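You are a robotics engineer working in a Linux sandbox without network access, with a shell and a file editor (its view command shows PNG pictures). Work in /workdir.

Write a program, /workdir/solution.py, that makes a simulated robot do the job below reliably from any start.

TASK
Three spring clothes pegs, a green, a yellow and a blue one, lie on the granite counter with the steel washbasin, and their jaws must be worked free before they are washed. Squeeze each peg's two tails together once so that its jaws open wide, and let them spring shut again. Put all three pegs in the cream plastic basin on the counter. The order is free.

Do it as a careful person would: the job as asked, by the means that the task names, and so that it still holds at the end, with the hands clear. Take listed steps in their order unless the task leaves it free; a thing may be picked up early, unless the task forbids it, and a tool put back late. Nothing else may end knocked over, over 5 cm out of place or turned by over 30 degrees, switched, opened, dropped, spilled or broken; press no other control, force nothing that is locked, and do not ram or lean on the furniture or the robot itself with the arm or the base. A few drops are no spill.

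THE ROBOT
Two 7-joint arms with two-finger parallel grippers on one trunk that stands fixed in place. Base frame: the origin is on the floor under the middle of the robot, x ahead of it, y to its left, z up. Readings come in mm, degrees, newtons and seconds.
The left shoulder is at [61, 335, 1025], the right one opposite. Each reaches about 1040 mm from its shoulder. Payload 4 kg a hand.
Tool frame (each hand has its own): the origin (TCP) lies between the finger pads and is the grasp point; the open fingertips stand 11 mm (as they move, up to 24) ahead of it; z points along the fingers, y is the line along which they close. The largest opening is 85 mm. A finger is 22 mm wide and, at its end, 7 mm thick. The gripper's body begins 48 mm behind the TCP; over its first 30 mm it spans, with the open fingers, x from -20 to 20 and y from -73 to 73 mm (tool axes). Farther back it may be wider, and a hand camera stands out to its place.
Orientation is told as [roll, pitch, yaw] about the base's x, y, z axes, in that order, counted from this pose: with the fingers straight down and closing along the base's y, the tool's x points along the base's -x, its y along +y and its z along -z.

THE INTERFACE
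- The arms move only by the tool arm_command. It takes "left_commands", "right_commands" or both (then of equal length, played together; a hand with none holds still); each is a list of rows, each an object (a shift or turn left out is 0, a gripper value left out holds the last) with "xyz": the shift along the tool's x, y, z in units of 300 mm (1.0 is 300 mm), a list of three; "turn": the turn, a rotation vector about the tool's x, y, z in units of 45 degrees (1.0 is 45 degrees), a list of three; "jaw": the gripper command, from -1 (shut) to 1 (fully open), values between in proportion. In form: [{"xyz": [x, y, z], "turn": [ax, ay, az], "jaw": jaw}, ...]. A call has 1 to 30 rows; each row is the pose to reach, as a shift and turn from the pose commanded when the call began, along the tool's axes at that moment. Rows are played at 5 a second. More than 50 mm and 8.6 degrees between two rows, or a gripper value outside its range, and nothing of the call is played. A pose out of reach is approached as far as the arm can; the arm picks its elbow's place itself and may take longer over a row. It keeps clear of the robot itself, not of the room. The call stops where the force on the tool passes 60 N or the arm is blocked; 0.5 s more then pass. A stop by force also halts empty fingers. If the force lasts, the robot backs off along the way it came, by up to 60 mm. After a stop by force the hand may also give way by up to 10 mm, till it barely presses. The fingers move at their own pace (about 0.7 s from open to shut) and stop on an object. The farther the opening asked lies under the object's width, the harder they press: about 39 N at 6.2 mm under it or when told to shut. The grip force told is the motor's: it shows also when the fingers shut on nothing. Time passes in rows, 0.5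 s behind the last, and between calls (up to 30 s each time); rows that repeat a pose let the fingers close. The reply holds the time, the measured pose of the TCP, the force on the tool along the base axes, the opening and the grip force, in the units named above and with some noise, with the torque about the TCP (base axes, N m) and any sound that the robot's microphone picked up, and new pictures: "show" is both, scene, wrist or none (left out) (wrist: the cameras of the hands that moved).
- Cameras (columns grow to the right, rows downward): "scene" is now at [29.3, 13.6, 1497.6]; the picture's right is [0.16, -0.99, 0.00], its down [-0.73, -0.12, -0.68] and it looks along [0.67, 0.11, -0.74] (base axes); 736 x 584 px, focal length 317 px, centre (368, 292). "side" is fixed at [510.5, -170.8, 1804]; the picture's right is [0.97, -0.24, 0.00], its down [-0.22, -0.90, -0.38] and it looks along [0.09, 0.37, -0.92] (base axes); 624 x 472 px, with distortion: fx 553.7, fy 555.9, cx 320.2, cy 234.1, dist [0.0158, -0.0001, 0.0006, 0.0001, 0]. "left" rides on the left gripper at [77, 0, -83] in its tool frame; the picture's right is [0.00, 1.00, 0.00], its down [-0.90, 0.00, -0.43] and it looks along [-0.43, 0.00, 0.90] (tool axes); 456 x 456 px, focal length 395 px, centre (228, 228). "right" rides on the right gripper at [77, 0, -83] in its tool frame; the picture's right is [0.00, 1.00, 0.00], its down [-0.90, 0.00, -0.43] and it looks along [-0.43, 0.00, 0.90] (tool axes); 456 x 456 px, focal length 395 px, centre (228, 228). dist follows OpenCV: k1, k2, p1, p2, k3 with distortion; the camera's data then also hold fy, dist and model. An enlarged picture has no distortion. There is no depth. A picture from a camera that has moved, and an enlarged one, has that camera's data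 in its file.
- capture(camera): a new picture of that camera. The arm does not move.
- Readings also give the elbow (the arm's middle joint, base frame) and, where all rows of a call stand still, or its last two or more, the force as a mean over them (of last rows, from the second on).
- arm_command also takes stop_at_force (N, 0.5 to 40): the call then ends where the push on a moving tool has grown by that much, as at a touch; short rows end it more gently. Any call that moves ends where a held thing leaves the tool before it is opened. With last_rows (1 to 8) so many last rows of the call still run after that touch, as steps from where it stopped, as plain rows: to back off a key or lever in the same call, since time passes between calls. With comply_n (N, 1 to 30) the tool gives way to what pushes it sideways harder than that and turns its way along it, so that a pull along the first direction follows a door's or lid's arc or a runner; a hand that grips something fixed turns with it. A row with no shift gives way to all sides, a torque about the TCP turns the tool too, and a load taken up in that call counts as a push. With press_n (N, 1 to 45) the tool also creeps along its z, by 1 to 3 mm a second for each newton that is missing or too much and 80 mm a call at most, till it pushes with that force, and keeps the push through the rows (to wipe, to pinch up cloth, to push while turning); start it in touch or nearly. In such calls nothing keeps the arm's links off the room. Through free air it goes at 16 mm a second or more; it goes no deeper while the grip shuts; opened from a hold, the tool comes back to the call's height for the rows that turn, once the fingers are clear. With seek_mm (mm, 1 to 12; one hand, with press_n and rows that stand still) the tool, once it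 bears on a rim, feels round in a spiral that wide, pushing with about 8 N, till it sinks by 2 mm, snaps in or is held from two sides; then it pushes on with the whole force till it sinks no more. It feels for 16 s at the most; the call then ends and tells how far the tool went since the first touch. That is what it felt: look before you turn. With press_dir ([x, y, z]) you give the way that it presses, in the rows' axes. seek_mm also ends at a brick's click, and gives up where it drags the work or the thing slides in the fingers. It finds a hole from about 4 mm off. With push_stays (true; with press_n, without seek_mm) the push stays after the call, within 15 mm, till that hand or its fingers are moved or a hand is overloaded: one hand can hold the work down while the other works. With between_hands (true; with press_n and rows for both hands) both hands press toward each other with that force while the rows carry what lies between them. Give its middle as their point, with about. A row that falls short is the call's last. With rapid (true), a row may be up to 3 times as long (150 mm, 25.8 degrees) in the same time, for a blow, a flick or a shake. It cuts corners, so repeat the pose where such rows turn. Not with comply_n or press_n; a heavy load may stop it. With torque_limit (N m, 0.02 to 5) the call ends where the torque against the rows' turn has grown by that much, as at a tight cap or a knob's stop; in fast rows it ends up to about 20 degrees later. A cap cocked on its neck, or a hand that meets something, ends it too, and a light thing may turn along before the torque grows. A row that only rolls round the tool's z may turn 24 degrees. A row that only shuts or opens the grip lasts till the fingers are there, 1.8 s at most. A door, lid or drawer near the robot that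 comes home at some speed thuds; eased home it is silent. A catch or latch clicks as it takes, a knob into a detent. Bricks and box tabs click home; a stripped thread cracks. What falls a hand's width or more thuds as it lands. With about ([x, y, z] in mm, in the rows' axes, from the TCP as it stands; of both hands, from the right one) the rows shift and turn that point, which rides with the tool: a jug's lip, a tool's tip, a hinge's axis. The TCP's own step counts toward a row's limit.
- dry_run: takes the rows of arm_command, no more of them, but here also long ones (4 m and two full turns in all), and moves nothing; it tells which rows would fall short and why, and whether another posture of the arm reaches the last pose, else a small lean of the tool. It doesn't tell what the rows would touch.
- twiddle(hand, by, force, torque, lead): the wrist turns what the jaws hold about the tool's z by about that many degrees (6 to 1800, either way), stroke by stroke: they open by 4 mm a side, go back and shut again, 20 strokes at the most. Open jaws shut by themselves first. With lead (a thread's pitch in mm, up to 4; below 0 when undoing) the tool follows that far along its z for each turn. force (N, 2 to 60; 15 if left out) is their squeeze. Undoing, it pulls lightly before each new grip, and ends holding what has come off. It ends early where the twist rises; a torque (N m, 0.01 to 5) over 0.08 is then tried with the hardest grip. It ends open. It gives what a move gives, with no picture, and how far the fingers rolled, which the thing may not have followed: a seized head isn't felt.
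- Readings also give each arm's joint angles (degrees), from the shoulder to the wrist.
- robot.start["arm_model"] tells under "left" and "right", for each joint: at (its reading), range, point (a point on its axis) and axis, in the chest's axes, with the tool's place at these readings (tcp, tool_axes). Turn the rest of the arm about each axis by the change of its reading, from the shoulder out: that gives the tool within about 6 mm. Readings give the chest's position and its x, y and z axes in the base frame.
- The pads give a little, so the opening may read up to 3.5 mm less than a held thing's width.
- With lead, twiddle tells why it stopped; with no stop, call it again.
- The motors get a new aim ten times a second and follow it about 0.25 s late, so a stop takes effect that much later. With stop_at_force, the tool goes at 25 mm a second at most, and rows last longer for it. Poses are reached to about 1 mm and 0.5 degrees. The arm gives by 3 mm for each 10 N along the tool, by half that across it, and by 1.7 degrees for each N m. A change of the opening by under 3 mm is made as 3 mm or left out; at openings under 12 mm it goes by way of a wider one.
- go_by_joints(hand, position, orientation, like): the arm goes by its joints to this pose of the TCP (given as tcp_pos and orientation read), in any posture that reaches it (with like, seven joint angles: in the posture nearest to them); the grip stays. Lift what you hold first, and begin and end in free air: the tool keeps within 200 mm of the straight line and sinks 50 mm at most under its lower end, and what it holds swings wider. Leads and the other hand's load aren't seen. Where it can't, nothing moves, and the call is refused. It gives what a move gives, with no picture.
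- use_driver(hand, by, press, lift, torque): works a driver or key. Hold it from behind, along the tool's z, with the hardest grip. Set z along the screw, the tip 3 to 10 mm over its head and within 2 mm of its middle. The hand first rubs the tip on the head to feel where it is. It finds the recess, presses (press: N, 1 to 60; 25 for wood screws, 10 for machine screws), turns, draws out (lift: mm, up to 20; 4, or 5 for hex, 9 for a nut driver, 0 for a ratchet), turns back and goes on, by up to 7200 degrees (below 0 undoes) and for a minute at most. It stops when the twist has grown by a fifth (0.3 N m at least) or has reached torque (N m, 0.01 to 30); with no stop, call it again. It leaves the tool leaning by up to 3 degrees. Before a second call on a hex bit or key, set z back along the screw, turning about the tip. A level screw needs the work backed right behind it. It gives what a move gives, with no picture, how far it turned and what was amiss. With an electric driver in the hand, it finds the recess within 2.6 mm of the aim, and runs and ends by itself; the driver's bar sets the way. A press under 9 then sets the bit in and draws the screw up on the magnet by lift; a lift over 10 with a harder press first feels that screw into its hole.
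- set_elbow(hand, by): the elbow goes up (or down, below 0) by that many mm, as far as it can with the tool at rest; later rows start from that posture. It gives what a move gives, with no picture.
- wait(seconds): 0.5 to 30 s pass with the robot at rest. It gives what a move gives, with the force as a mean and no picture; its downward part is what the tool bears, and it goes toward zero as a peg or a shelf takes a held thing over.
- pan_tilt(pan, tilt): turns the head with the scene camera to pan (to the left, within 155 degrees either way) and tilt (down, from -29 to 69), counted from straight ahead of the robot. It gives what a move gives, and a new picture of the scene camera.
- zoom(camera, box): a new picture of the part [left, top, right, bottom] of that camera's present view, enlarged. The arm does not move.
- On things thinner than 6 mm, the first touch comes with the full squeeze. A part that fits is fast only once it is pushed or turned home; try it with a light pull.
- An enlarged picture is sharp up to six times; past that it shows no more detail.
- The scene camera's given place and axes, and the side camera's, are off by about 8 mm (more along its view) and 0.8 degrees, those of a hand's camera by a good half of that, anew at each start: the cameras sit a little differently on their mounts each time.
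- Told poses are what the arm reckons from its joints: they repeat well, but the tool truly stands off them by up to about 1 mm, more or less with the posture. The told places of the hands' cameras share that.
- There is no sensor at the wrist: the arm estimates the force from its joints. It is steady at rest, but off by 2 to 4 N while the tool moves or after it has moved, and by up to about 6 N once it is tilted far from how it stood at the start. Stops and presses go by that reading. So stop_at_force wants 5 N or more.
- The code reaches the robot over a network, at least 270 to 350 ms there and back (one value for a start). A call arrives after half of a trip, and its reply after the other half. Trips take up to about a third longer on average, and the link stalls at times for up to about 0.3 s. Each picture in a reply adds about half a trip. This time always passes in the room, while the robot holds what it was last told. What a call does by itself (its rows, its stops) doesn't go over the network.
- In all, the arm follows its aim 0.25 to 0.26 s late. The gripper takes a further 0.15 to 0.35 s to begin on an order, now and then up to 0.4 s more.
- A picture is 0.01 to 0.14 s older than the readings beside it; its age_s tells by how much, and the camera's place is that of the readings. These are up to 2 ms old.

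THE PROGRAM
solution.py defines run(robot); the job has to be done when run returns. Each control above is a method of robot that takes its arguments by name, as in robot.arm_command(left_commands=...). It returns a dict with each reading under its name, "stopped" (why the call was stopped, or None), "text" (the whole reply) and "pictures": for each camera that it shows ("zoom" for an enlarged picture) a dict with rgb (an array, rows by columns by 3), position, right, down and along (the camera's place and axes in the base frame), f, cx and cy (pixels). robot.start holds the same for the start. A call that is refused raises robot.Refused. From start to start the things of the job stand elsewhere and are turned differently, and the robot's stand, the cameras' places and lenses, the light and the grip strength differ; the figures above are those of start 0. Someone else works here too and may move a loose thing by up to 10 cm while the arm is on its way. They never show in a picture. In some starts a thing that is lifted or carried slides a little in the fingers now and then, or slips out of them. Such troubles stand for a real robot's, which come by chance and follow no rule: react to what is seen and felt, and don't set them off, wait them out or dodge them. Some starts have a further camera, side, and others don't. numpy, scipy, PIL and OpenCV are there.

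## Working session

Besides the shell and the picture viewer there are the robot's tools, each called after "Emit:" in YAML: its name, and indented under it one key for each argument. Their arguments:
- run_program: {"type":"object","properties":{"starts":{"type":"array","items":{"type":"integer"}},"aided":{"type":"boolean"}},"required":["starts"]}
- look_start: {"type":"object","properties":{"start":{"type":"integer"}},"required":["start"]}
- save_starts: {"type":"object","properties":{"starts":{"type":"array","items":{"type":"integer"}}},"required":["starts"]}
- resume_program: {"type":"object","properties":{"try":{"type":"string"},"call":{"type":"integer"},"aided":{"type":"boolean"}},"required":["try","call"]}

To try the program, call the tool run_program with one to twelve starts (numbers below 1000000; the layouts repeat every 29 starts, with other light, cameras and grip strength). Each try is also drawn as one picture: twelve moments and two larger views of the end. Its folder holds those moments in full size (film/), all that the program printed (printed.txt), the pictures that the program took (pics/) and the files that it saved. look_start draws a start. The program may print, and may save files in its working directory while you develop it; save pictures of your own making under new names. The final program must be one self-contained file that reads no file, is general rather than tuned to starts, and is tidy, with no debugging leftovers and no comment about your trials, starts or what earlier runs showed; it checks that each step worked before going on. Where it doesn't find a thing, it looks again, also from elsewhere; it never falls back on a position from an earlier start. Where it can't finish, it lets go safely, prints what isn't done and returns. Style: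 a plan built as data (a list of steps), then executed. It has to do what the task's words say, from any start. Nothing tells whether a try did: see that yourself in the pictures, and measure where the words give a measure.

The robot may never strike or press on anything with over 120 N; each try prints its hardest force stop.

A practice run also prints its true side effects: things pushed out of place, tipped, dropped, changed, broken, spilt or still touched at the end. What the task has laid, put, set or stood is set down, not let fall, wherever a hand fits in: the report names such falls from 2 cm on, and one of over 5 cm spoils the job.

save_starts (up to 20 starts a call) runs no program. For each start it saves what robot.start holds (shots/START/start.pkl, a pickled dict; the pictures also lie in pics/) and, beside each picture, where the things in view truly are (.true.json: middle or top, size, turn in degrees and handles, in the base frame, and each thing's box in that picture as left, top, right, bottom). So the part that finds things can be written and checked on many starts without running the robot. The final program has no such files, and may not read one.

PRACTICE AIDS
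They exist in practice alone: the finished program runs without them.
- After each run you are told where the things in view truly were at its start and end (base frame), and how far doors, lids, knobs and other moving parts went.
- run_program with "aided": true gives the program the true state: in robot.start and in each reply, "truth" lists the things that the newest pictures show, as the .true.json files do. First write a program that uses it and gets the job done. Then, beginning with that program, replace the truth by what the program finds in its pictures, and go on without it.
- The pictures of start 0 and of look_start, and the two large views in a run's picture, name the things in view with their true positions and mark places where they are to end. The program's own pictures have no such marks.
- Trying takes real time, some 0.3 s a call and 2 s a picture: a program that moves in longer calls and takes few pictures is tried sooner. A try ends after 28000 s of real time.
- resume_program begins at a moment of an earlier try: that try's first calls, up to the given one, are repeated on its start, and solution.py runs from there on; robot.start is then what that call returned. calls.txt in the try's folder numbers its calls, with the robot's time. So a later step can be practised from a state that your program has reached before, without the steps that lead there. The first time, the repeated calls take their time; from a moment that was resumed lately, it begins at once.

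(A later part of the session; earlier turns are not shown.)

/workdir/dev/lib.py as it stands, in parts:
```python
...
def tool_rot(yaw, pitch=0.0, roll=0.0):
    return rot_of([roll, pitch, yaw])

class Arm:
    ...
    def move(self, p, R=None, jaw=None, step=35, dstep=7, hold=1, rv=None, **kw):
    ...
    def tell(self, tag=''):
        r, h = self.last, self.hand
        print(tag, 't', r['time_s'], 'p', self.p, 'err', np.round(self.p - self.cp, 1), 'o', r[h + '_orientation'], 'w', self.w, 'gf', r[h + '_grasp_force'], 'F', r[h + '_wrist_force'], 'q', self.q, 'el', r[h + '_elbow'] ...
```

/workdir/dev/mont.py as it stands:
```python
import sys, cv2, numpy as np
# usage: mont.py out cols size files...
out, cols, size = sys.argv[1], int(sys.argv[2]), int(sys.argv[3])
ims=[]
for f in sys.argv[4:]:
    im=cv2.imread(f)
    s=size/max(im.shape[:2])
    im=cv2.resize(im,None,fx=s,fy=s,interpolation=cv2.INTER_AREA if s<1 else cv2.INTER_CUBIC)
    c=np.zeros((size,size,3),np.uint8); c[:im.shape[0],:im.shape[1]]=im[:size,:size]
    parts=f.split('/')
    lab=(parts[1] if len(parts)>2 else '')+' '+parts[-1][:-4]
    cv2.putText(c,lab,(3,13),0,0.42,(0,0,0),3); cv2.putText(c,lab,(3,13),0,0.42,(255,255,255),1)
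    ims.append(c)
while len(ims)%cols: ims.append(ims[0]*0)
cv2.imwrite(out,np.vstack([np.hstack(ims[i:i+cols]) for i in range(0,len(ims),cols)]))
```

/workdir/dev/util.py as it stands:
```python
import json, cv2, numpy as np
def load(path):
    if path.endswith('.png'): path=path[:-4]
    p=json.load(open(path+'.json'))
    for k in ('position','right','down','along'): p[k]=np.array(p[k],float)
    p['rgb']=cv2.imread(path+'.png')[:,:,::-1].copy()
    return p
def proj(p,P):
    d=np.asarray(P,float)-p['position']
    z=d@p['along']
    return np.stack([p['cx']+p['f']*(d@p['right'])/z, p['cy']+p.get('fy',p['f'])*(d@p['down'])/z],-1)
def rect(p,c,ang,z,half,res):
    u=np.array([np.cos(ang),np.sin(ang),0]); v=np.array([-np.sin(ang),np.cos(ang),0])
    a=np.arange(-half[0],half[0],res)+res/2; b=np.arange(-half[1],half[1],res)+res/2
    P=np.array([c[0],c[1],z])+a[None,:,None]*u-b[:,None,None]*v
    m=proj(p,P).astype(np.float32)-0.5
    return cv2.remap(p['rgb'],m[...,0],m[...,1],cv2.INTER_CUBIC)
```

```bash
cd /workdir; cut -c1-260 runs/003_start0/printed.txt | grep -v '^left_\|^right_\|^chest\|^head' | head -50; ls runs/003_start0/pics/*.png; python3 dev/mont.py v/a.png 4 456 $(ls runs/003_start0/pics/*.png | grep -v 000_ | grep -v 'side')
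```

```text
parked t 2.1 p [ 279.6 -230.4 1199.8] err [-0.4 -0.4 -0.2] o [0.1, 0.0, 0.0] w 85.1 gf 0.1 F [1.3, 1.3, -0.8] q [30.5, -9.2, 5.0, 86.5, 0.8, 102.6, 154.6] el [5.0, -368.0, 1439.9]
turned t 8.6 p [ 420.1  150.  1150.3] err [0.1 0.  0.3] o [0.1, -0.1, 160.1] w 85.1 gf 0.0 F [-1.1, 1.0, 1.2] q [28.5, 12.2, 3.0, 73.4, -0.8, 94.5, -5.7] el [141.1, 291.9, 1436.0]
view t 10.6 p [ 559.5  119.9 1099.8] err [-0.5 -0.1 -0.2] o [-0.3, 25.0, 160.1] w 85.1 gf 0.0 F [-0.2, 1.8, 0.9] q [26.4, 13.9, 3.5, 85.8, 1.0, 55.4, -3.8] el [152.9, 290.0, 1433.0]
view t 12.7 p [ 559.5  250.1 1099.6] err [-0.5  0.1 -0.4] o [-0.2, 25.0, 160.1] w 85.1 gf 0.1 F [-0.8, 0.5, 1.1] q [10.6, 9.3, 6.2, 91.7, -8.8, 55.0, 18.7] el [129.1, 322.9, 1439.9]
view t 15.4 p [ 700.1   60.3 1099.6] err [ 0.1  0.3 -0.4] o [-0.1, 34.9, 160.1] w 85.1 gf 0.0 F [-0.6, 1.6, 0.3] q [28.3, 29.2, 8.1, 68.0, -3.1, 48.2, -1.3] el [244.1, 237.0, 1392.2]
time_s: 15.4
left joints allow a turn about the tool's z of: [200.0, -200.0]
pre 0 t 20.6 p [515.5  95.3 892.1] err [0.5 0.3 0.1] o [-0.2, -0.1, 179.8] w 0.0 gf 31.2 F [0.8, 1.3, 1.6] q [34.2, 35.8, 11.4, 86.2, -7.6, 58.9, -20.7] el [267.9, 196.1, 1365.0]
STOP stopped in row 8 (left hand): the force on the tool changed by as much as was asked; the commanded pose now lies on the row's line, as far along as the tool got
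touch 0 t 23.0 p [515.4  95.  883.9] err [0. 0. 0.] o [-0.2, -0.2, 179.8] w 0.0 gf 31.3 F [-0.5, 0.8, 1.3] q [34.1, 36.4, 11.2, 86.8, -7.7, 57.8, -20.6] el [271.0, 194.1, 1363.1]
_orientation: [0.0, 0.0, 0.1]
left joints allow a turn about the tool's z of: [250.0, -190.0]
stopped in row 8 (left hand): the force on the tool changed by as much as was asked; the commanded pose now lies on the row's line, as far along as the tool got
pre 12 t 26.2 p [514.6  95.  892.2] err [-0.4  0.   0.2] o [0.3, -0.1, -179.7] w 12.2 gf 0.0 F [1.8, -0.4, 1.0] q [33.9, 35.5, 11.2, 86.7, -8.0, 58.5, -20.8] el [267.1, 198.0, 1367.1]
STOP stopped in row 7 (left hand): the force on the tool changed by as much as was asked; the commanded pose now lies on the row's line, as far along as the tool got
touch 12 t 28.5 p [514.5  95.  884.3] err [0. 0. 0.] o [0.2, -0.1, -179.7] w 12.2 gf 0.2 F [0.0, 0.0, 1.5] q [33.8, 36.1, 11.1, 87.2, -8.0, 57.4, -20.8] el [269.9, 196.1, 1364.0]

pre 20 t 31.8 p [515.   95.  891.8] err [ 0.   0.  -0.2] o [0.2, 0.2, 179.8] w 19.8 gf 0.1 F [-1.0, -0.7, 0.6] q [33.9, 35.5, 11.0, 86.9, -7.7, 58.1, -20.6] el [267.0, 198.0, 1366.9]
STOP stopped in row 7 (left hand): the force on the tool changed by as much as was asked; the commanded pose now lies on the row's line, as far along as the tool got
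touch 20 t 34.0 p [514.6  95.2 884. ] err [0. 0. 0.] o [0.2, 0.2, 179.8] w 19.8 gf 0.6 F [-0.4, -0.3, 1.0] q [33.8, 36.0, 10.9, 87.4, -7.7, 57.1, -20.6] el [270.0, 196.0, 1364.1]

pre 30 t 37.3 p [515.4  95.  892.3] err [0.4 0.  0.3] o [-0.3, 0.1, 179.8] w 30.1 gf 0.0 F [-0.4, 0.9, 1.4] q [34.2, 35.7, 11.2, 86.4, -7.2, 58.7, -21.1] el [267.0, 195.9, 1365.8]
STOP stopped in row 7 (left hand): the force on the tool changed by as much as was asked; the commanded pose now lies on the row's line, as far along as the tool got
touch 30 t 39.5 p [515.2  94.7 883.7] err [0. 0. 0.] o [-0.3, 0.1, 179.8] w 30.1 gf 0.1 F [0.5, 0.2, 0.9] q [34.0, 36.3, 11.0, 87.0, -7.4, 57.4, -21.0] el [270.1, 193.9, 1362.9]

pre 40 t 42.8 p [514.9  95.4 891.6] err [-0.1  0.4 -0.4] o [0.2, 0.2, -179.6] w 40.0 gf 0.0 F [-0.1, 0.5, 1.4] q [33.8, 35.5, 11.0, 86.8, -7.6, 58.2, -21.2] el [266.9, 198.1, 1367.0]
STOP stopped in row 8 (left hand): the force on the tool changed by as much as was asked; the commanded pose now lies on the row's line, as far along as the tool got
touch 40 t 45.2 p [514.9  95.6 882.4] err [0. 0. 0.] o [0.1, 0.1, -179.6] w 40.0 gf 0.0 F [-0.7, -0.4, 2.6] q [33.7, 36.2, 10.8, 87.4, -7.7, 56.9, -21.1] el [271.0, 196.0, 1363.9]

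pre 60 t 48.5 p [515.5  94.2 891.9] err [ 0.5 -0.8 -0.1] o [0.2, 0.1, 179.9] w 60.2 gf 0.1 F [0.2, 0.1, -0.1] q [33.7, 35.6, 10.7, 86.6, -7.4, 58.3, -20.9] el [267.0, 198.0, 1366.0]
STOP stopped in row 10 (left hand): the force on the tool changed by as much as was asked; the commanded pose now lies on the row's line, as far along as the tool got
touch 60 t 51.3 p [514.8  94.7 878.8] err [0. 0. 0.] o [0.1, 0.1, 179.9] w 60.2 gf 0.4 F [-0.4, 2.3, 2.5] q [33.6, 36.5, 10.5, 87.6, -7.6, 56.5, -20.8] el [271.9, 195.1, 1361.9]

hover t 56.1 p [491.6 157.7 960.6] err [ 1.2 -0.6  0.6] o [-0.1, -0.2, -139.9] w 33.9 gf 0.0 F [0.4, 0.4, -0.8] q [35.6, 26.0, 20.9, 90.4, -10.0, 65.6, -52.5] el [215.0, 225.9, 1402.0]
down t 58.5 p [490.7 157.7 886.3] err [ 0.3 -0.6  0.3] o [-0.2, -0.2, -140.0] w 33.9 gf 0.1 F [-1.2, -0.1, 0.6] q [34.4, 31.3, 19.2, 97.1, -12.3, 53.9, -50.4] el [244.8, 210.0, 1382.9]
w 20 t 61.1 p [490.7 157.7 886.5] err [ 0.3 -0.6  0.5] o [-0.1, -0.2, -140.0] w 19.8 gf 0.0 F [-1.2, -0.1, 0.6] q [34.4, 31.3, 19.2, 97.1, -12.3, 53.9, -50.4] el [244.8, 210.0, 1382.9]
[([501.0, 306.0, 865.0], -0.0), ([509.0, 4.0, 865.0], -0.0), ([521.0, 184.0, 865.0], -0.0)]
w 14 t 63.9 p [490.7 157.7 886.6] err [ 0.3 -0.6  0.6] o [-0.1, -0.2, -140.0] w 14.1 gf 9.4 F [-1.3, -0.1, 0.7] q [34.4, 31.3, 19.2, 97.1, -12.3, 53.9, -50.4] el [244.8, 210.0, 1382.9]
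[([501.0, 306.0, 865.0], -0.0), ([509.0, 4.0, 865.0], -0.0), ([522.0, 184.0, 865.0], 5.9)]
STOP stopped in row 6 (left hand): the held thing left the tool; the commanded pose is now the measured one
w 10 t 66.2 p [490.7 157.7 886.6] err [0. 0. 0.] o [-0.1, -0.2, -140.0] w 11.2 gf 12.3 F [-1.2, -0.2, 1.1] q [34.4, 31.3, 19.2, 97.1, -12.3, 53.9, -50.4] el [244.8, 210.0, 1382.9]
[([501.0, 306.0, 865.0], -0.0), ([509.0, 4.0, 865.0], -0.0), ([522.0, 184.0, 865.0], 10.9)]
w 6 t 68.4 p [490.7 157.7 886.6] err [0. 0. 0.] o [-0.1, -0.2, -140.0] w 8.0 gf 18.6 F [-1.3, -0.1, 0.6] q [34.4, 31.3, 19.2, 97.1, -12.3, 53.9, -50.4] el [244.8, 210.0, 1382.9]
[([501.0, 306.0, 865.0], -0.0), ([509.0, 4.0, 865.0], -0.0), ([523.0, 184.0, 865.0], 17.0)]
w 0 t 70.8 p [490.7 157.7 886.6] err [0. 0. 0.] o [-0.1, -0.2, -140.0] w 8.0 gf 38.1 F [-1.3, -0.1, 0.6] q [34.4, 31.3, 19.2, 97.1, -12.3, 53.9, -50.4] el [244.8, 210.0, 1382.9]
[([501.0, 306.0, 865.0], -0.0), ([509.0, 4.0, 865.0], -0.0), ([523.0, 184.0, 865.0], 17.0)]
open t 74.2 p [490.7 157.7 886.6] err [0. 0. 0.] o [-0.1, -0.2, -140.0] w 29.4 gf 0.0 F [-1.4, -0.2, 0.6] q [34.4, 31.3, 19.2, 97.1, -12.3, 53.9, -50.4] el [244.8, 210.0, 1382.9]
[([501.0, 306.0, 865.0], -0.0), ([509.0, 4.0, 865.0], -0.0), ([522.0, 184.0, 865.0], -0.0)]
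runs/003_start0/pics/000_left.png
runs/003_start0/pics/000_right.png
runs/003_start0/pics/000_scene.png
runs/003_start0/pics/000_side.png
runs/003_start0/pics/005_left.png
runs/003_start0/pics/005_scene.png
runs/003_start0/pics/006_left.png
runs/003_start0/pics/007_left.png
runs/003_start0/pics/007_scene.png
runs/003_start0/pics/035_left.png
runs/003_start0/pics/036_left.png
runs/003_start0/pics/037_left.png
runs/003_start0/pics/039_left.png
runs/003_start0/pics/040_left.png
runs/003_start0/pics/042_left.png
runs/003_start0/pics/043_left.png
runs/003_start0/pics/044_zoom.png
runs/003_start0/pics/046_left.png
runs/003_start0/pics/047_left.png
```

View /workdir/v/a.png

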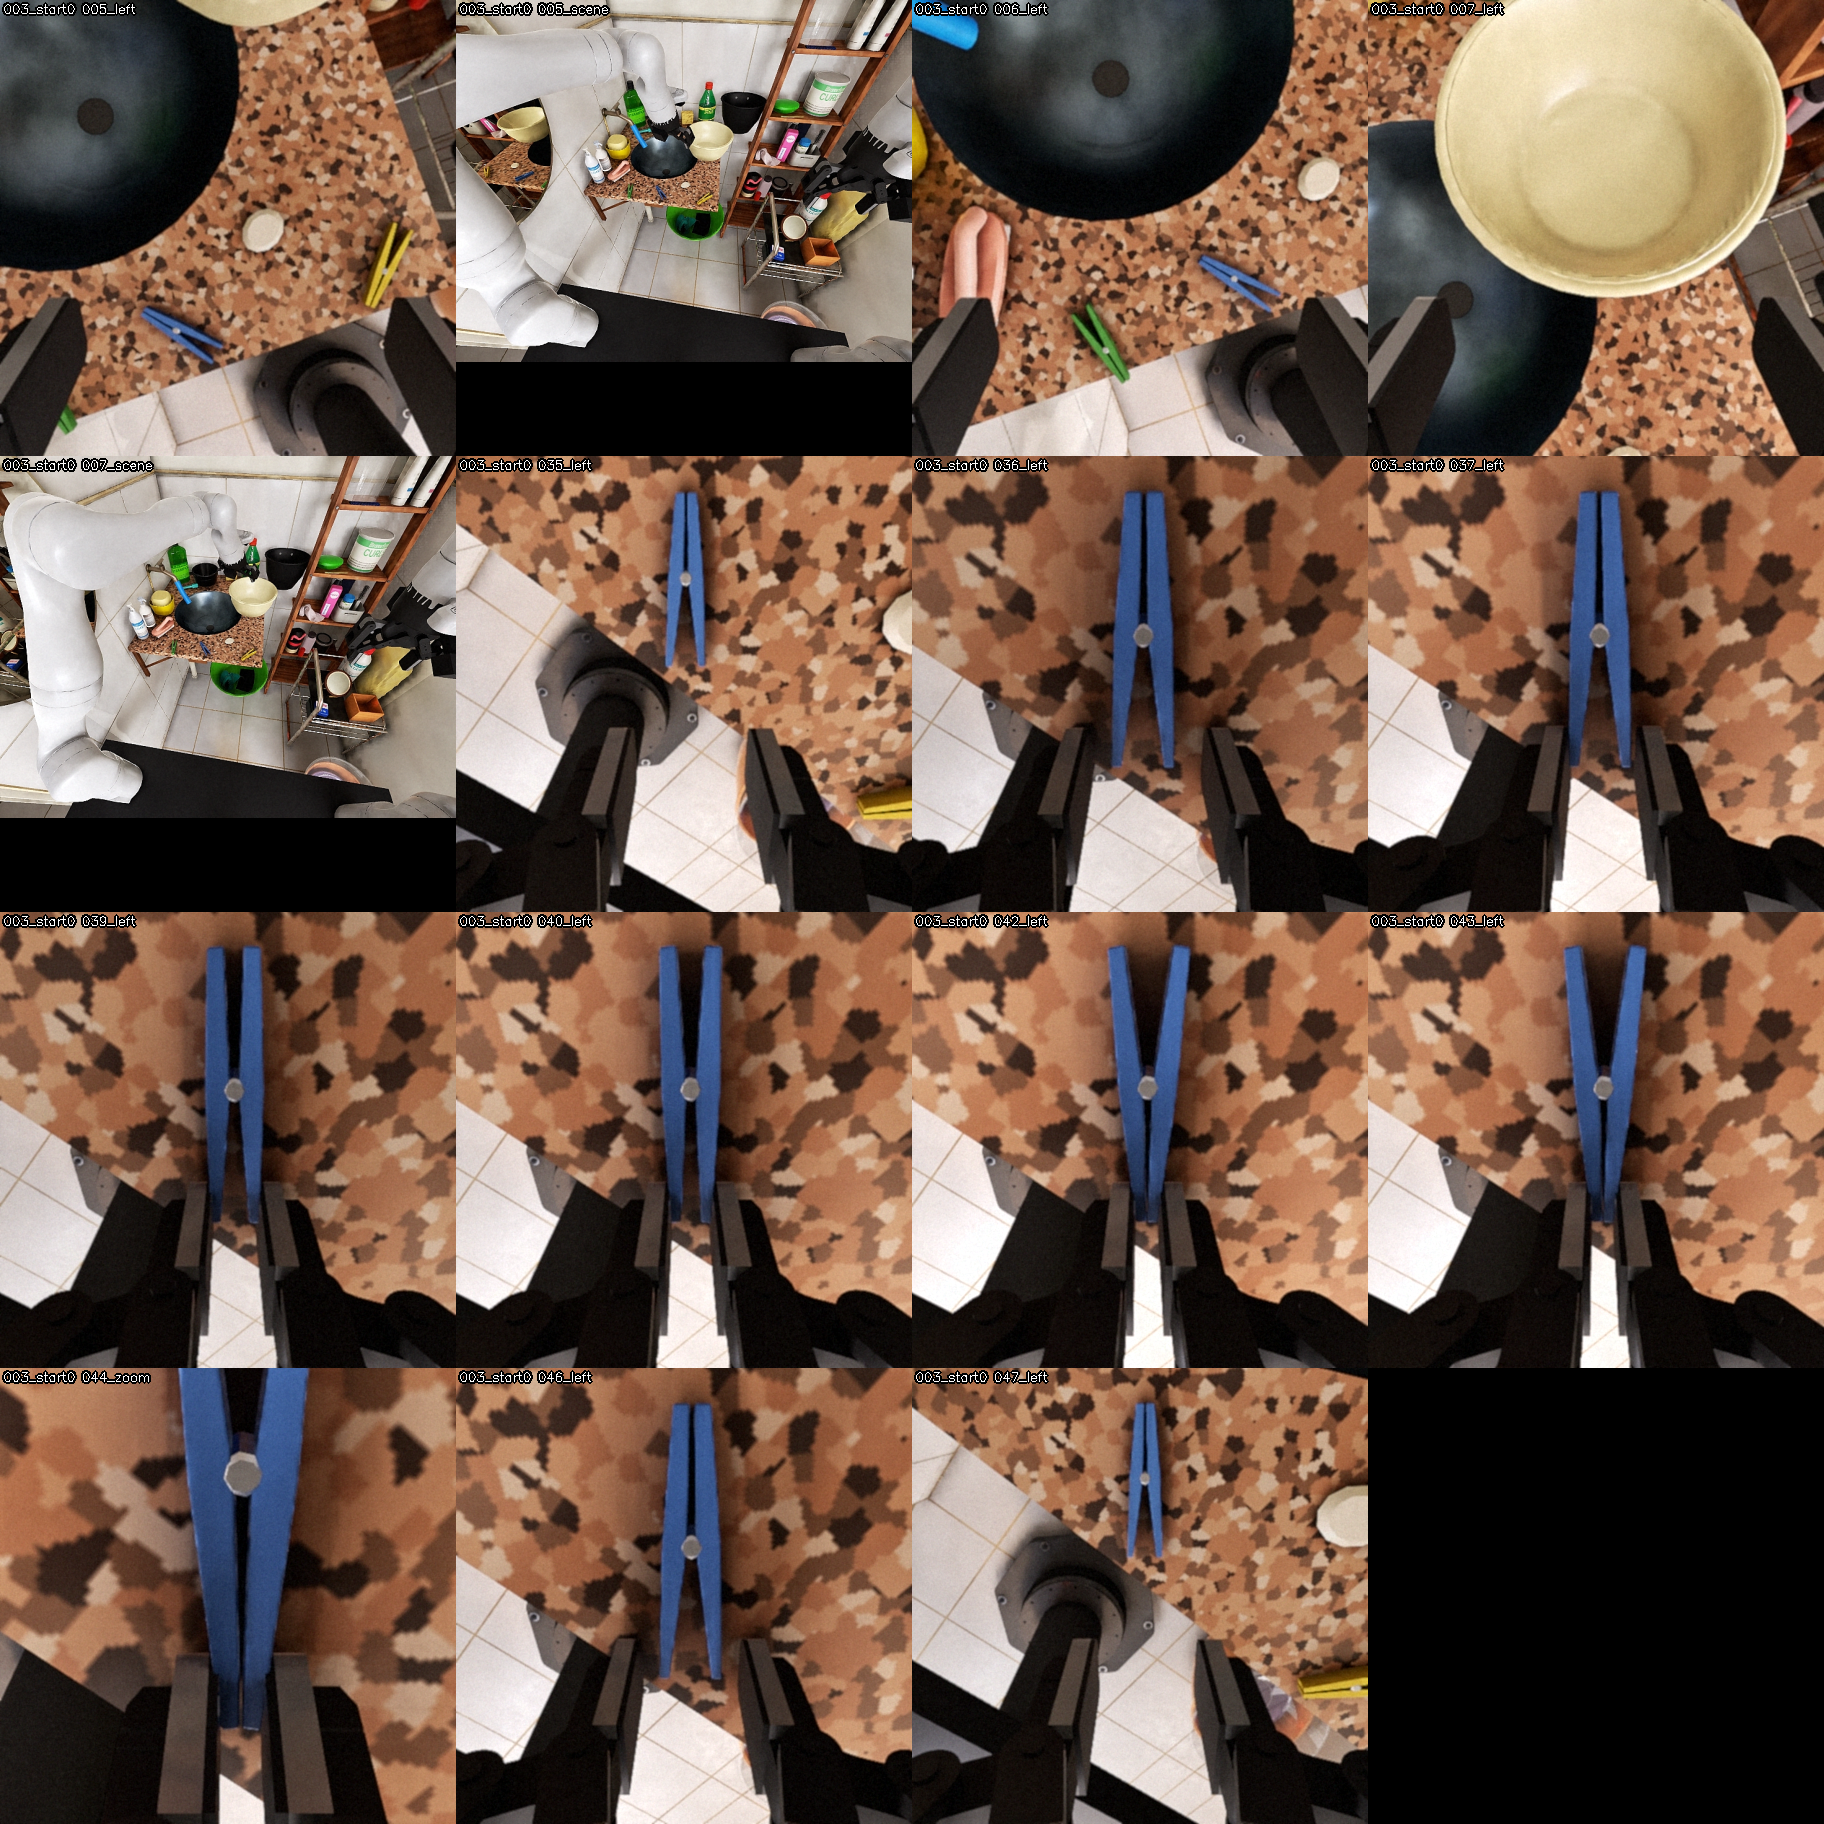

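```bash
cd /workdir; cat > dev/e3.py <<'EOF'

def rz(a): return np.array([0, 0, math.radians(a)])
def zoom_at(robot, cam, pic, P, half):
    d = np.array(P) - pic['position']; z = d @ pic['along']
    u = pic['cx'] + pic['f'] * (d @ pic['right']) / z; v = pic['cy'] + pic['f'] * (d @ pic['down']) / z
    h = pic['f'] * half / z
    return robot.zoom(camera=cam, box=[int(u - h), int(v - h), int(u + h), int(v + h)])
def run(robot):
    np.set_printoptions(suppress=True, precision=1)
    log = []
    B = Arm(robot, 'right'); A = Arm(robot, 'left')
    B.move([280, -230, 1200])
    A.move([420, 150, 1150], tool_rot(160), rv=rz(160), jaw=30)
    sc = robot.start['pictures']['scene']
    P = np.array([480., -30, 1130])
    ray = P + [0, 100, 0] - sc['position']; ray /= np.linalg.norm(ray)
    z = np.array([0, -1, 0.]); z = z - ray * (z @ ray); z /= np.linalg.norm(z)
    x = ray; R1 = np.stack([x, np.cross(z, x), z], 1)
    r = A.move(P, R1); A.tell('side'); print(r['stopped'])
    for name, R, w in (('a', R1, 30), ('b', R1, 10), ('c', R1 @ Rot.from_euler('z', 90, degrees=True).as_matrix(), 30)):
        r = A.move(P, R, jaw=w, hold=5); A.tell(name)
        p = zoom_at(robot, 'scene', sc, P - z * 110, 160)['pictures']['zoom']
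        log.append((name, A.p, A.R, p))
    A.move(P, R1)
    A.move([450, 150, 1150], tool_rot(160, 10), jaw=30)
    for P, o in (([560, 120, 1050], (160, 25, 0)), ([540, 100, 1020], (250, 10, 0)), ([520, 100, 1020], (160, -10, 0)), ([540, 100, 1020], (70, 10, 0)), ([560, 100, 1020], (160, 45, 0)),
                 ([500, 300, 1120], (180, 25, 0)), ([540, 300, 1120], (180, 25, 0)), ([700, 60, 1130], (160, 35, 0)), ([760, 40, 1060], (160, 35, 0)), ([640, 60, 1060], (160, 55, 0))):
        r = A.move(P, tool_rot(*o), show='wrist'); A.tell('view')
        log.append(('v', A.p, A.R, r['pictures']['left']))
    # basin floor and wall heights
    A.move([760, 40, 1060], tool_rot(160, 28), jaw=0)
    A.move([800, 17, 1000], tool_rot(160, 28)); A.tell('over')
    A.move([805, 15, 905], show='both'); A.tell('in')
    for xy in ([805, 15], [805, 45]):
        A.move(xy + [905])
        A.move(xy + [875], step=2, stop_at_force=6); A.tell('floor')
        A.move(xy + [905])
    A.move([780, 25, 1020])
    pickle.dump(log, open('log.pkl', 'wb'))
EOF
cat dev/lib.py dev/e3.py > solution.py
```

```text
(no output)
```

Emit:
run_program:
  starts: [0]

```text
start 0: the program ran to its end; ended at 79 s after 32 calls; force stops 0; side effects: none; picture: runs/004_start0/film.png
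truly, at the start (base frame, mm): clothes peg jaw middle [503.0, 311.0, 866.0], turned to -0.0 degrees (shut 0.0, open 17.0); clothes peg middle [506.0, 302.0, 866.0], turned -167.0 degrees; small basin middle [815.0, 12.0, 913.0], turned -90.0 degrees; clothes peg jaw middle [514.0, 5.0, 866.0], turned to -0.0 degrees (shut 0.0, open 17.0); clothes peg middle [509.0, -3.0, 866.0], turned 137.0 degrees; clothes peg jaw middle [522.0, 179.0, 866.0], turned to -0.0 degrees (shut 0.0, open 17.0); clothes peg middle [515.0, 186.0, 866.0], turned 40.0 degrees; body lotion pump middle [547.0, 456.0, 1030.0], slid to -0.0 (shut 0.0, open 13.0); hand wash pump middle [625.0, 459.0, 1000.0], slid to -0.0 (shut 0.0, open 13.0); body lotion bottle middle [550.0, 460.0, 933.0], turned -40.0 degrees; soap sliver middle [575.0, 87.0, 863.0], turned -60.0 degrees; nail brush middle [597.0, 384.0, 888.0], turned -28.0 degrees; hand wash bottle middle [625.0, 462.0, 918.0], turned -10.0 degrees
truly, at the end (base frame, mm): clothes peg jaw middle [503.0, 311.0, 866.0], turned to -0.0 degrees (shut 0.0, open 17.0); clothes peg middle [506.0, 302.0, 866.0], turned -167.0 degrees; small basin middle [798.0, 30.0, 913.0], turned -90.0 degrees; clothes peg jaw middle [514.0, 5.0, 866.0], turned to -0.0 degrees (shut 0.0, open 17.0); clothes peg middle [509.0, -3.0, 866.0], turned 137.0 degrees; clothes peg jaw middle [522.0, 179.0, 866.0], turned to -0.0 degrees (shut 0.0, open 17.0); clothes peg middle [515.0, 186.0, 866.0], turned 40.0 degrees; soap sliver middle [575.0, 87.0, 863.0], turned -60.0 degrees; disinfectant bottle middle [1044.0, 38.0, 979.0], turned -65.0 degrees; lid middle [1044.0, 38.0, 1090.0], turned -65.0 degrees; sponge middle [1065.0, 148.0, 894.0]; small pot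 middle [1015.0, 288.0, 898.0], turned -65.0 degrees; soap box middle [965.0, -322.0, 1050.0], turned -80.0 degrees; wooden spatula middle [905.0, -350.0, 1032.0], turned -85.0 degrees; small brush middle [931.0, 372.0, 870.0], turned -65.0 degrees; washbasin tap middle [807.0, 430.0, 1071.0], turned to 0.0 degrees (shut 0.0, open 120.0)
truly, parts that move: clothes peg jaw turns from 0 (shut) to 17 (open) degrees: -0 at the start, -0 to -0 on the way, -0 at the end; clothes peg jaw turns from 0 (shut) to 17 (open) degrees: -0 at the start, -0 to -0 on the way, -0 at the end; clothes peg jaw turns from 0 (shut) to 17 (open) degrees: -0 at the start, -0 to -0 on the way, -0 at the end; body lotion pump slides from 0 (shut) to 13 (open) mm: -0 at the start, -0 to -0 on the way, -0 at the end; hand wash pump slides from 0 (shut) to 13 (open) mm: -0 at the start, -0 to -0 on the way, -0 at the end; washbasin tap turns from 0 (shut) to 120 (open) degrees: 0 at the start, 0 to 0 on the way, 0 at the end
ew t 40.3 p [ 520.3   99.9 1019.8] err [ 0.3 -0.1 -0.2] o [-0.1, -10.0, 160.1] w 30.4 gf 0.0 F [0.3, 0.7, 0.4] q [26.4, 37.4, 1.2, 59.0, -1.6, 93.6, -5.4] el [290.9, 221.1, 1359.0]
view t 44.3 p [ 540.4  100.  1020.4] err [0.4 0.  0.4] o [0.0, 9.9, 69.9] w 30.4 gf 0.0 F [1.3, 0.6, 1.8] q [7.3, 33.7, -23.1, 68.3, 2.8, 79.0, 82.8] el [290.1, 306.0, 1375.9]
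view t 48.4 p [ 559.7  100.3 1020.3] err [-0.3  0.3  0.3] o [0.0, 45.1, 160.1] w 30.4 gf 0.1 F [-0.1, 0.7, 1.7] q [48.3, 12.3, 24.7, 117.6, -5.2, 6.2, -1.4] el [125.9, 265.0, 1435.0]
view t 51.0 p [ 499.5  300.2 1119.8] err [-0.5  0.2 -0.2] o [-0.2, 25.0, 179.8] w 30.4 gf 0.1 F [-1.3, 2.4, 1.7] q [44.5, -1.5, 38.5, 99.4, 4.1, 56.8, -7.2] el [60.0, 340.0, 1446.1]
view t 52.6 p [ 540.6  299.9 1119.7] err [ 0.6 -0.1 -0.3] o [-0.2, 25.0, 179.8] w 30.4 gf 0.1 F [-0.9, 0.0, 0.8] q [40.9, 5.5, 40.6, 93.6, -3.5, 57.2, 0.1] el [98.0, 306.0, 1443.0]
view t 55.5 p [ 700.    60.1 1129.8] err [ 0.   0.1 -0.2] o [-0.2, 35.0, 159.9] w 30.4 gf 0.1 F [-0.9, 0.6, 1.8] q [39.8, 30.1, 30.0, 63.8, -19.2, 54.8, 8.4] el [227.9, 198.0, 1387.1]
view t 57.5 p [ 760.3   39.7 1060. ] err [ 0.3 -0.3  0. ] o [-0.2, 35.1, 159.9] w 30.4 gf 0.0 F [-0.7, 2.3, 2.5] q [36.2, 40.9, 28.9, 57.8, -24.4, 50.6, 10.4] el [287.9, 171.1, 1340.9]
view t 59.6 p [ 639.9   60.  1060.3] err [-0.1  0.   0.3] o [0.1, 55.0, 160.3] w 30.4 gf 0.1 F [-0.7, -0.6, 2.3] q [42.8, 18.8, 19.1, 108.2, -29.5, -0.9, 21.7] el [165.0, 241.0, 1422.1]
over t 63.7 p [800.3  17.1 999.3] err [ 0.3  0.1 -0.7] o [0.1, 27.8, 160.1] w 0.0 gf 31.6 F [-0.3, 0.9, 0.8] q [28.5, 55.3, 19.1, 34.0, -16.8, 64.4, 2.3] el [367.9, 170.0, 1263.0]
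in t 65.3 p [805.4  15.3 904.4] err [ 0.4  0.3 -0.6] o [0.1, 27.8, 160.1] w 0.0 gf 31.3 F [-0.5, 1.4, 1.4] q [29.1, 58.5, 17.4, 44.7, -17.2, 50.7, 4.2] el [377.0, 159.9, 1242.9]
STOP stopped in row 12 (left hand): the force on the tool changed by as much as was asked; the commanded pose now lies on the row's line, as far along as the tool got
floor t 70.1 p [804.5  14.6 891.5] err [0. 0. 0.] o [0.1, 27.4, 160.0] w 0.0 gf 31.7 F [1.4, -1.1, 2.7] q [29.1, 59.4, 17.1, 45.1, -17.1, 49.8, 4.2] el [380.1, 157.9, 1238.0]
STOP stopped in row 11 (left hand): the force on the tool changed by as much as was asked; the commanded pose now lies on the row's line, as far along as the tool got
floor t 75.6 p [805.5  45.4 890.7] err [0. 0. 0.] o [0.1, 27.6, 160.1] w 0.0 gf 31.4 F [0.1, -0.6, 3.5] q [26.7, 57.2, 15.6, 49.8, -17.2, 47.0, 7.4] el [380.0, 176.0, 1250.9]
```

```bash
cd /workdir; ls runs/004_start0 runs/004_start0/pics | tr '\n' ' '; python3 - <<'EOF'
import sys,pickle; sys.path.insert(0,'dev')
from util import *
log=pickle.load(open('runs/004_start0/log.pkl','rb'))
ims=[]
for name,p,R,pic in log[:3]:
    a=np.arange(-130,130,0.4); b=np.arange(-270,40,0.4)
    ax=R[:,1] if name!='c' else R[:,0]
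    P=p+a[None,:,None]*ax+b[:,None,None]*R[:,2]
    m=proj(pic,P).astype(np.float32)-0.5
    im=cv2.remap(pic['rgb'],m[...,0],m[...,1],cv2.INTER_CUBIC)
    im=(255*(im/255.)**0.6).astype(np.uint8)
    for x in range(-120,121,20):
        X=int((x+130)/0.4); cv2.line(im,(X,0),(X,2000),(0,0,255),1); cv2.putText(im,str(x),(X+2,12),0,0.4,(255,0,0),1)
    for y in range(-260,41,20):
        Y=int((y+270)/0.4); cv2.line(im,(0,Y),(2000,Y),(0,0,255),1); cv2.putText(im,str(y),(2,Y-2),0,0.4,(255,0,0),1)
    ims.append(im)
cv2.imwrite('v/a.png',np.hstack(ims)[:,:,::-1])
EOF
python3 dev/mont.py v/b.png 4 380 $(ls runs/004_start0/pics/*.png | grep -v '000_\|zoom\|side' )
```

```text
runs/004_start0: calls.txt film film.png log.pkl pics printed.txt solution.py  runs/004_start0/pics: 000_left.json 000_left.png 000_right.json 000_right.png 000_scene.json 000_scene.png 000_side.json 000_side.png 008_zoom.json 008_zoom.png 010_zoom.json 010_zoom.png 013_zoom.json 013_zoom.png 017_left.json 017_left.png 019_left.json 019_left.png 020_left.json 020_left.png 022_left.json 022_left.png 023_left.json 023_left.png 025_left.json 025_left.png 026_left.json 026_left.png 027_left.json 027_left.png 029_left.json 029_left.png 030_left.json 030_left.png 034_left.json 034_left.png 034_scene.json 034_scene.png 
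```

View /workdir/v/a.png

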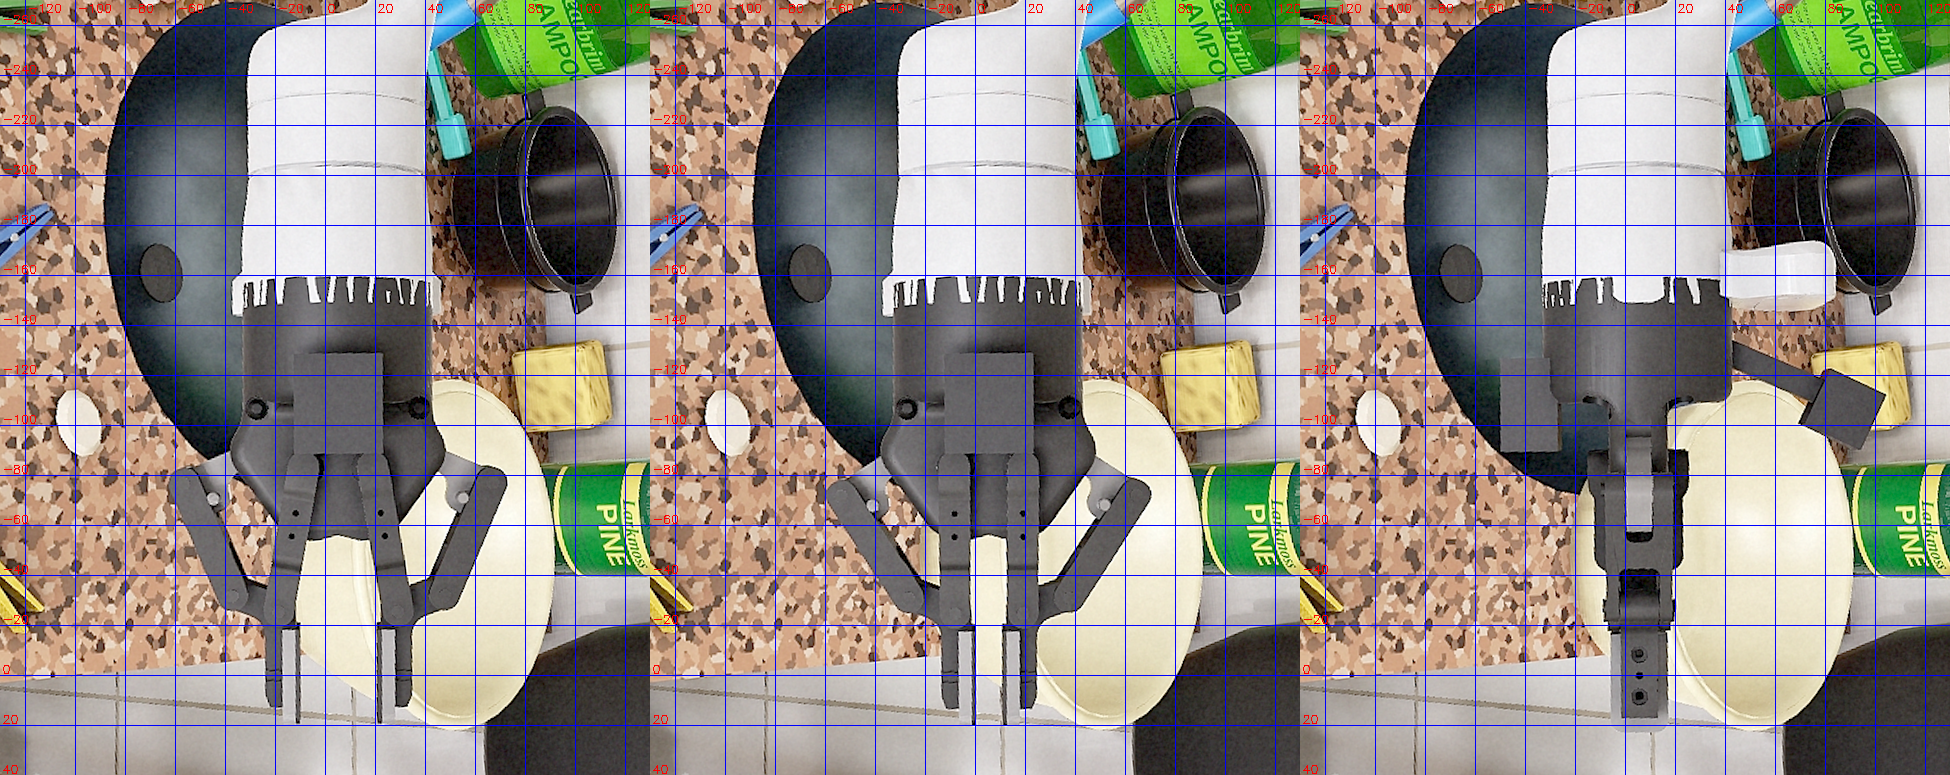

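View /workdir/v/b.png

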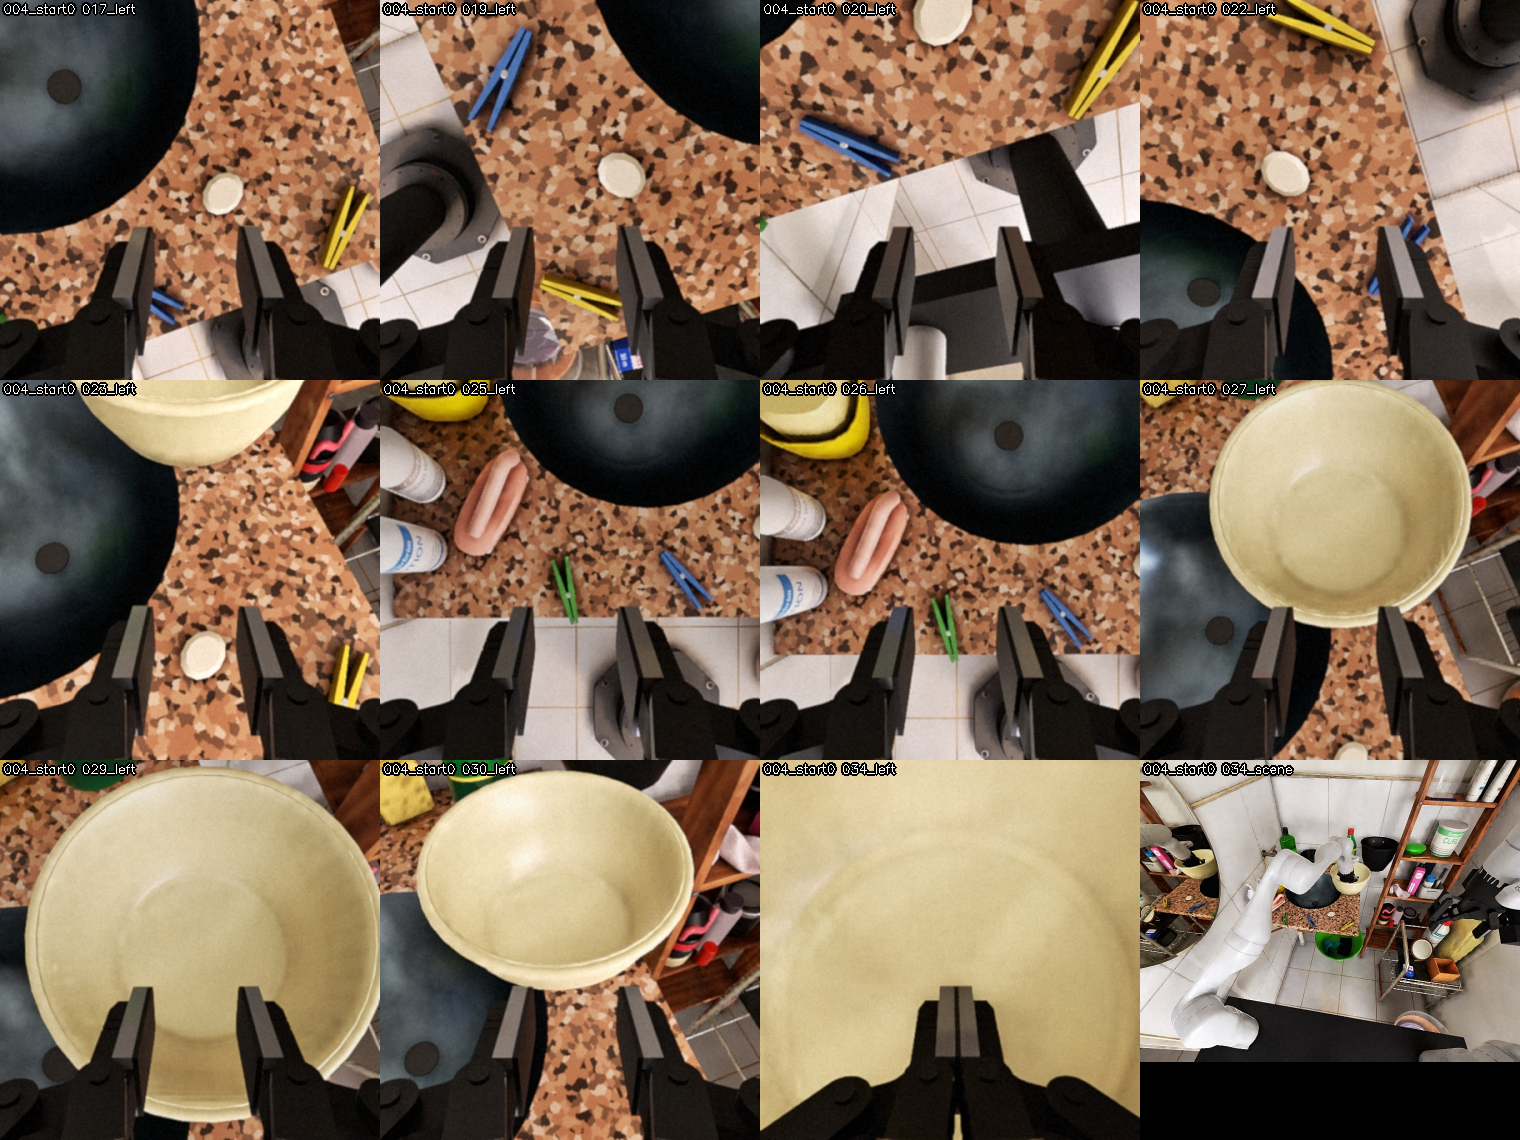

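```bash
cd /workdir
cat > dev/cal0.py <<'EOF'
import sys,pickle,time; sys.path.insert(0,'dev')
from util import *
from scipy.optimize import least_squares
from scipy.spatial.transform import Rotation as Rot
np.set_printoptions(suppress=True,precision=2)
log=pickle.load(open('runs/004_start0/log.pkl','rb'))
pics=[l[3] for l in log[3:10]]
for l in log[3:6]:
    p=l[3]; print(l[2].T@(p['position']-l[1]), l[2].T@p['along'])
sift=cv2.SIFT_create(1500,enable_precise_upscale=True)
F=[]
for p in pics:
    k,d=sift.detectAndCompute(cv2.cvtColor(p['rgb'],cv2.COLOR_RGB2GRAY),None)
    uv=np.array([q.pt for q in k])+0.5
    F.append((np.c_[(uv-[p['cx'],p['cy']])/p['f'],np.ones(len(uv))],d))
bf=cv2.BFMatcher()
M=[]
for i in range(len(pics)):
    for j in range(i):
        m=[a for a,b in bf.knnMatch(F[i][1],F[j][1],k=2) if a.distance<0.7*b.distance]
        M.append((i,j,F[i][0][[a.queryIdx for a in m]],F[j][0][[a.trainIdx for a in m]]))
def hit(p,d,x):
    A=np.stack([p['right'],p['down'],p['along']],1)
    o=p['position']+A@x[:3]; d=d@(A@Rot.from_rotvec(x[3:6],degrees=True).as_matrix()).T
    return o[:2]+d[:,:2]*((x[6]-o[2])/d[:,2:])
def res(x,M): return np.concatenate([hit(pics[i],a,x)-hit(pics[j],b,x) for i,j,a,b in M])
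x=np.array([0,0,0,0,0,0,860.])
for lim in (25,4,1.5):
    MM=[]
    for i,j,a,b in M:
        k=np.linalg.norm(hit(pics[i],a,x)-hit(pics[j],b,x),axis=1)<lim
        if k.sum()>5: MM.append((i,j,a[k],b[k]))
    s=least_squares(lambda x:res(x,MM).ravel(),x,loss='soft_l1',f_scale=0.5); x=s.x
    print(x,len(s.fun)//2,np.std(s.fun))
for i,j,a,b in MM: print(i,j,len(a),res(x,[(i,j,a,b)]).mean(0),res(x,[(i,j,a,b)]).std(0))
EOF
python3 dev/cal0.py
```

```text
[ 77.24  -0.68 -81.93] [-0.43 -0.    0.9 ]
[ 77.    -0.51 -81.87] [-0.43  0.    0.9 ]
[ 77.19  -0.36 -81.75] [-0.43 -0.    0.9 ]
[ -1.13   3.17   6.15  -0.21  -0.2    0.18 860.37] 4890 0.82241827961464
[ -1.11   3.16   6.15  -0.21  -0.2    0.18 860.35] 4844 0.32277430249078687
[ -1.11   3.16   6.15  -0.21  -0.2    0.17 860.35] 4791 0.27438442639360855
1 0 357 [-0.11 -0.07] [0.22 0.24]
2 0 166 [-0.01 -0.19] [0.22 0.19]
2 1 274 [ 0.1  -0.09] [0.25 0.25]
3 0 437 [-0.06 -0.  ] [0.21 0.22]
3 1 357 [0.08 0.09] [0.23 0.24]
3 2 268 [-0.07  0.2 ] [0.22 0.21]
4 0 426 [-0.05 -0.1 ] [0.25 0.24]
4 1 241 [ 0.11 -0.06] [0.21 0.26]
4 2 80 [0.04 0.02] [0.18 0.22]
4 3 239 [ 0.   -0.16] [0.21 0.23]
5 0 186 [-0.06  0.07] [0.23 0.24]
5 1 172 [0.06 0.21] [0.21 0.24]
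5 2 155 [-0.06  0.33] [0.33 0.27]
5 3 178 [-0.01  0.13] [0.21 0.25]
5 4 29 [-0.07  0.24] [0.26 0.24]
6 0 195 [-0.08 -0.29] [0.2  0.22]
6 1 156 [ 0.04 -0.19] [0.22 0.21]
6 2 124 [-0.08 -0.12] [0.26 0.23]
6 3 188 [ 0.03 -0.29] [0.23 0.22]
6 4 32 [-0.08 -0.16] [0.22 0.22]
6 5 531 [-0.02 -0.35] [0.3  0.28]
```

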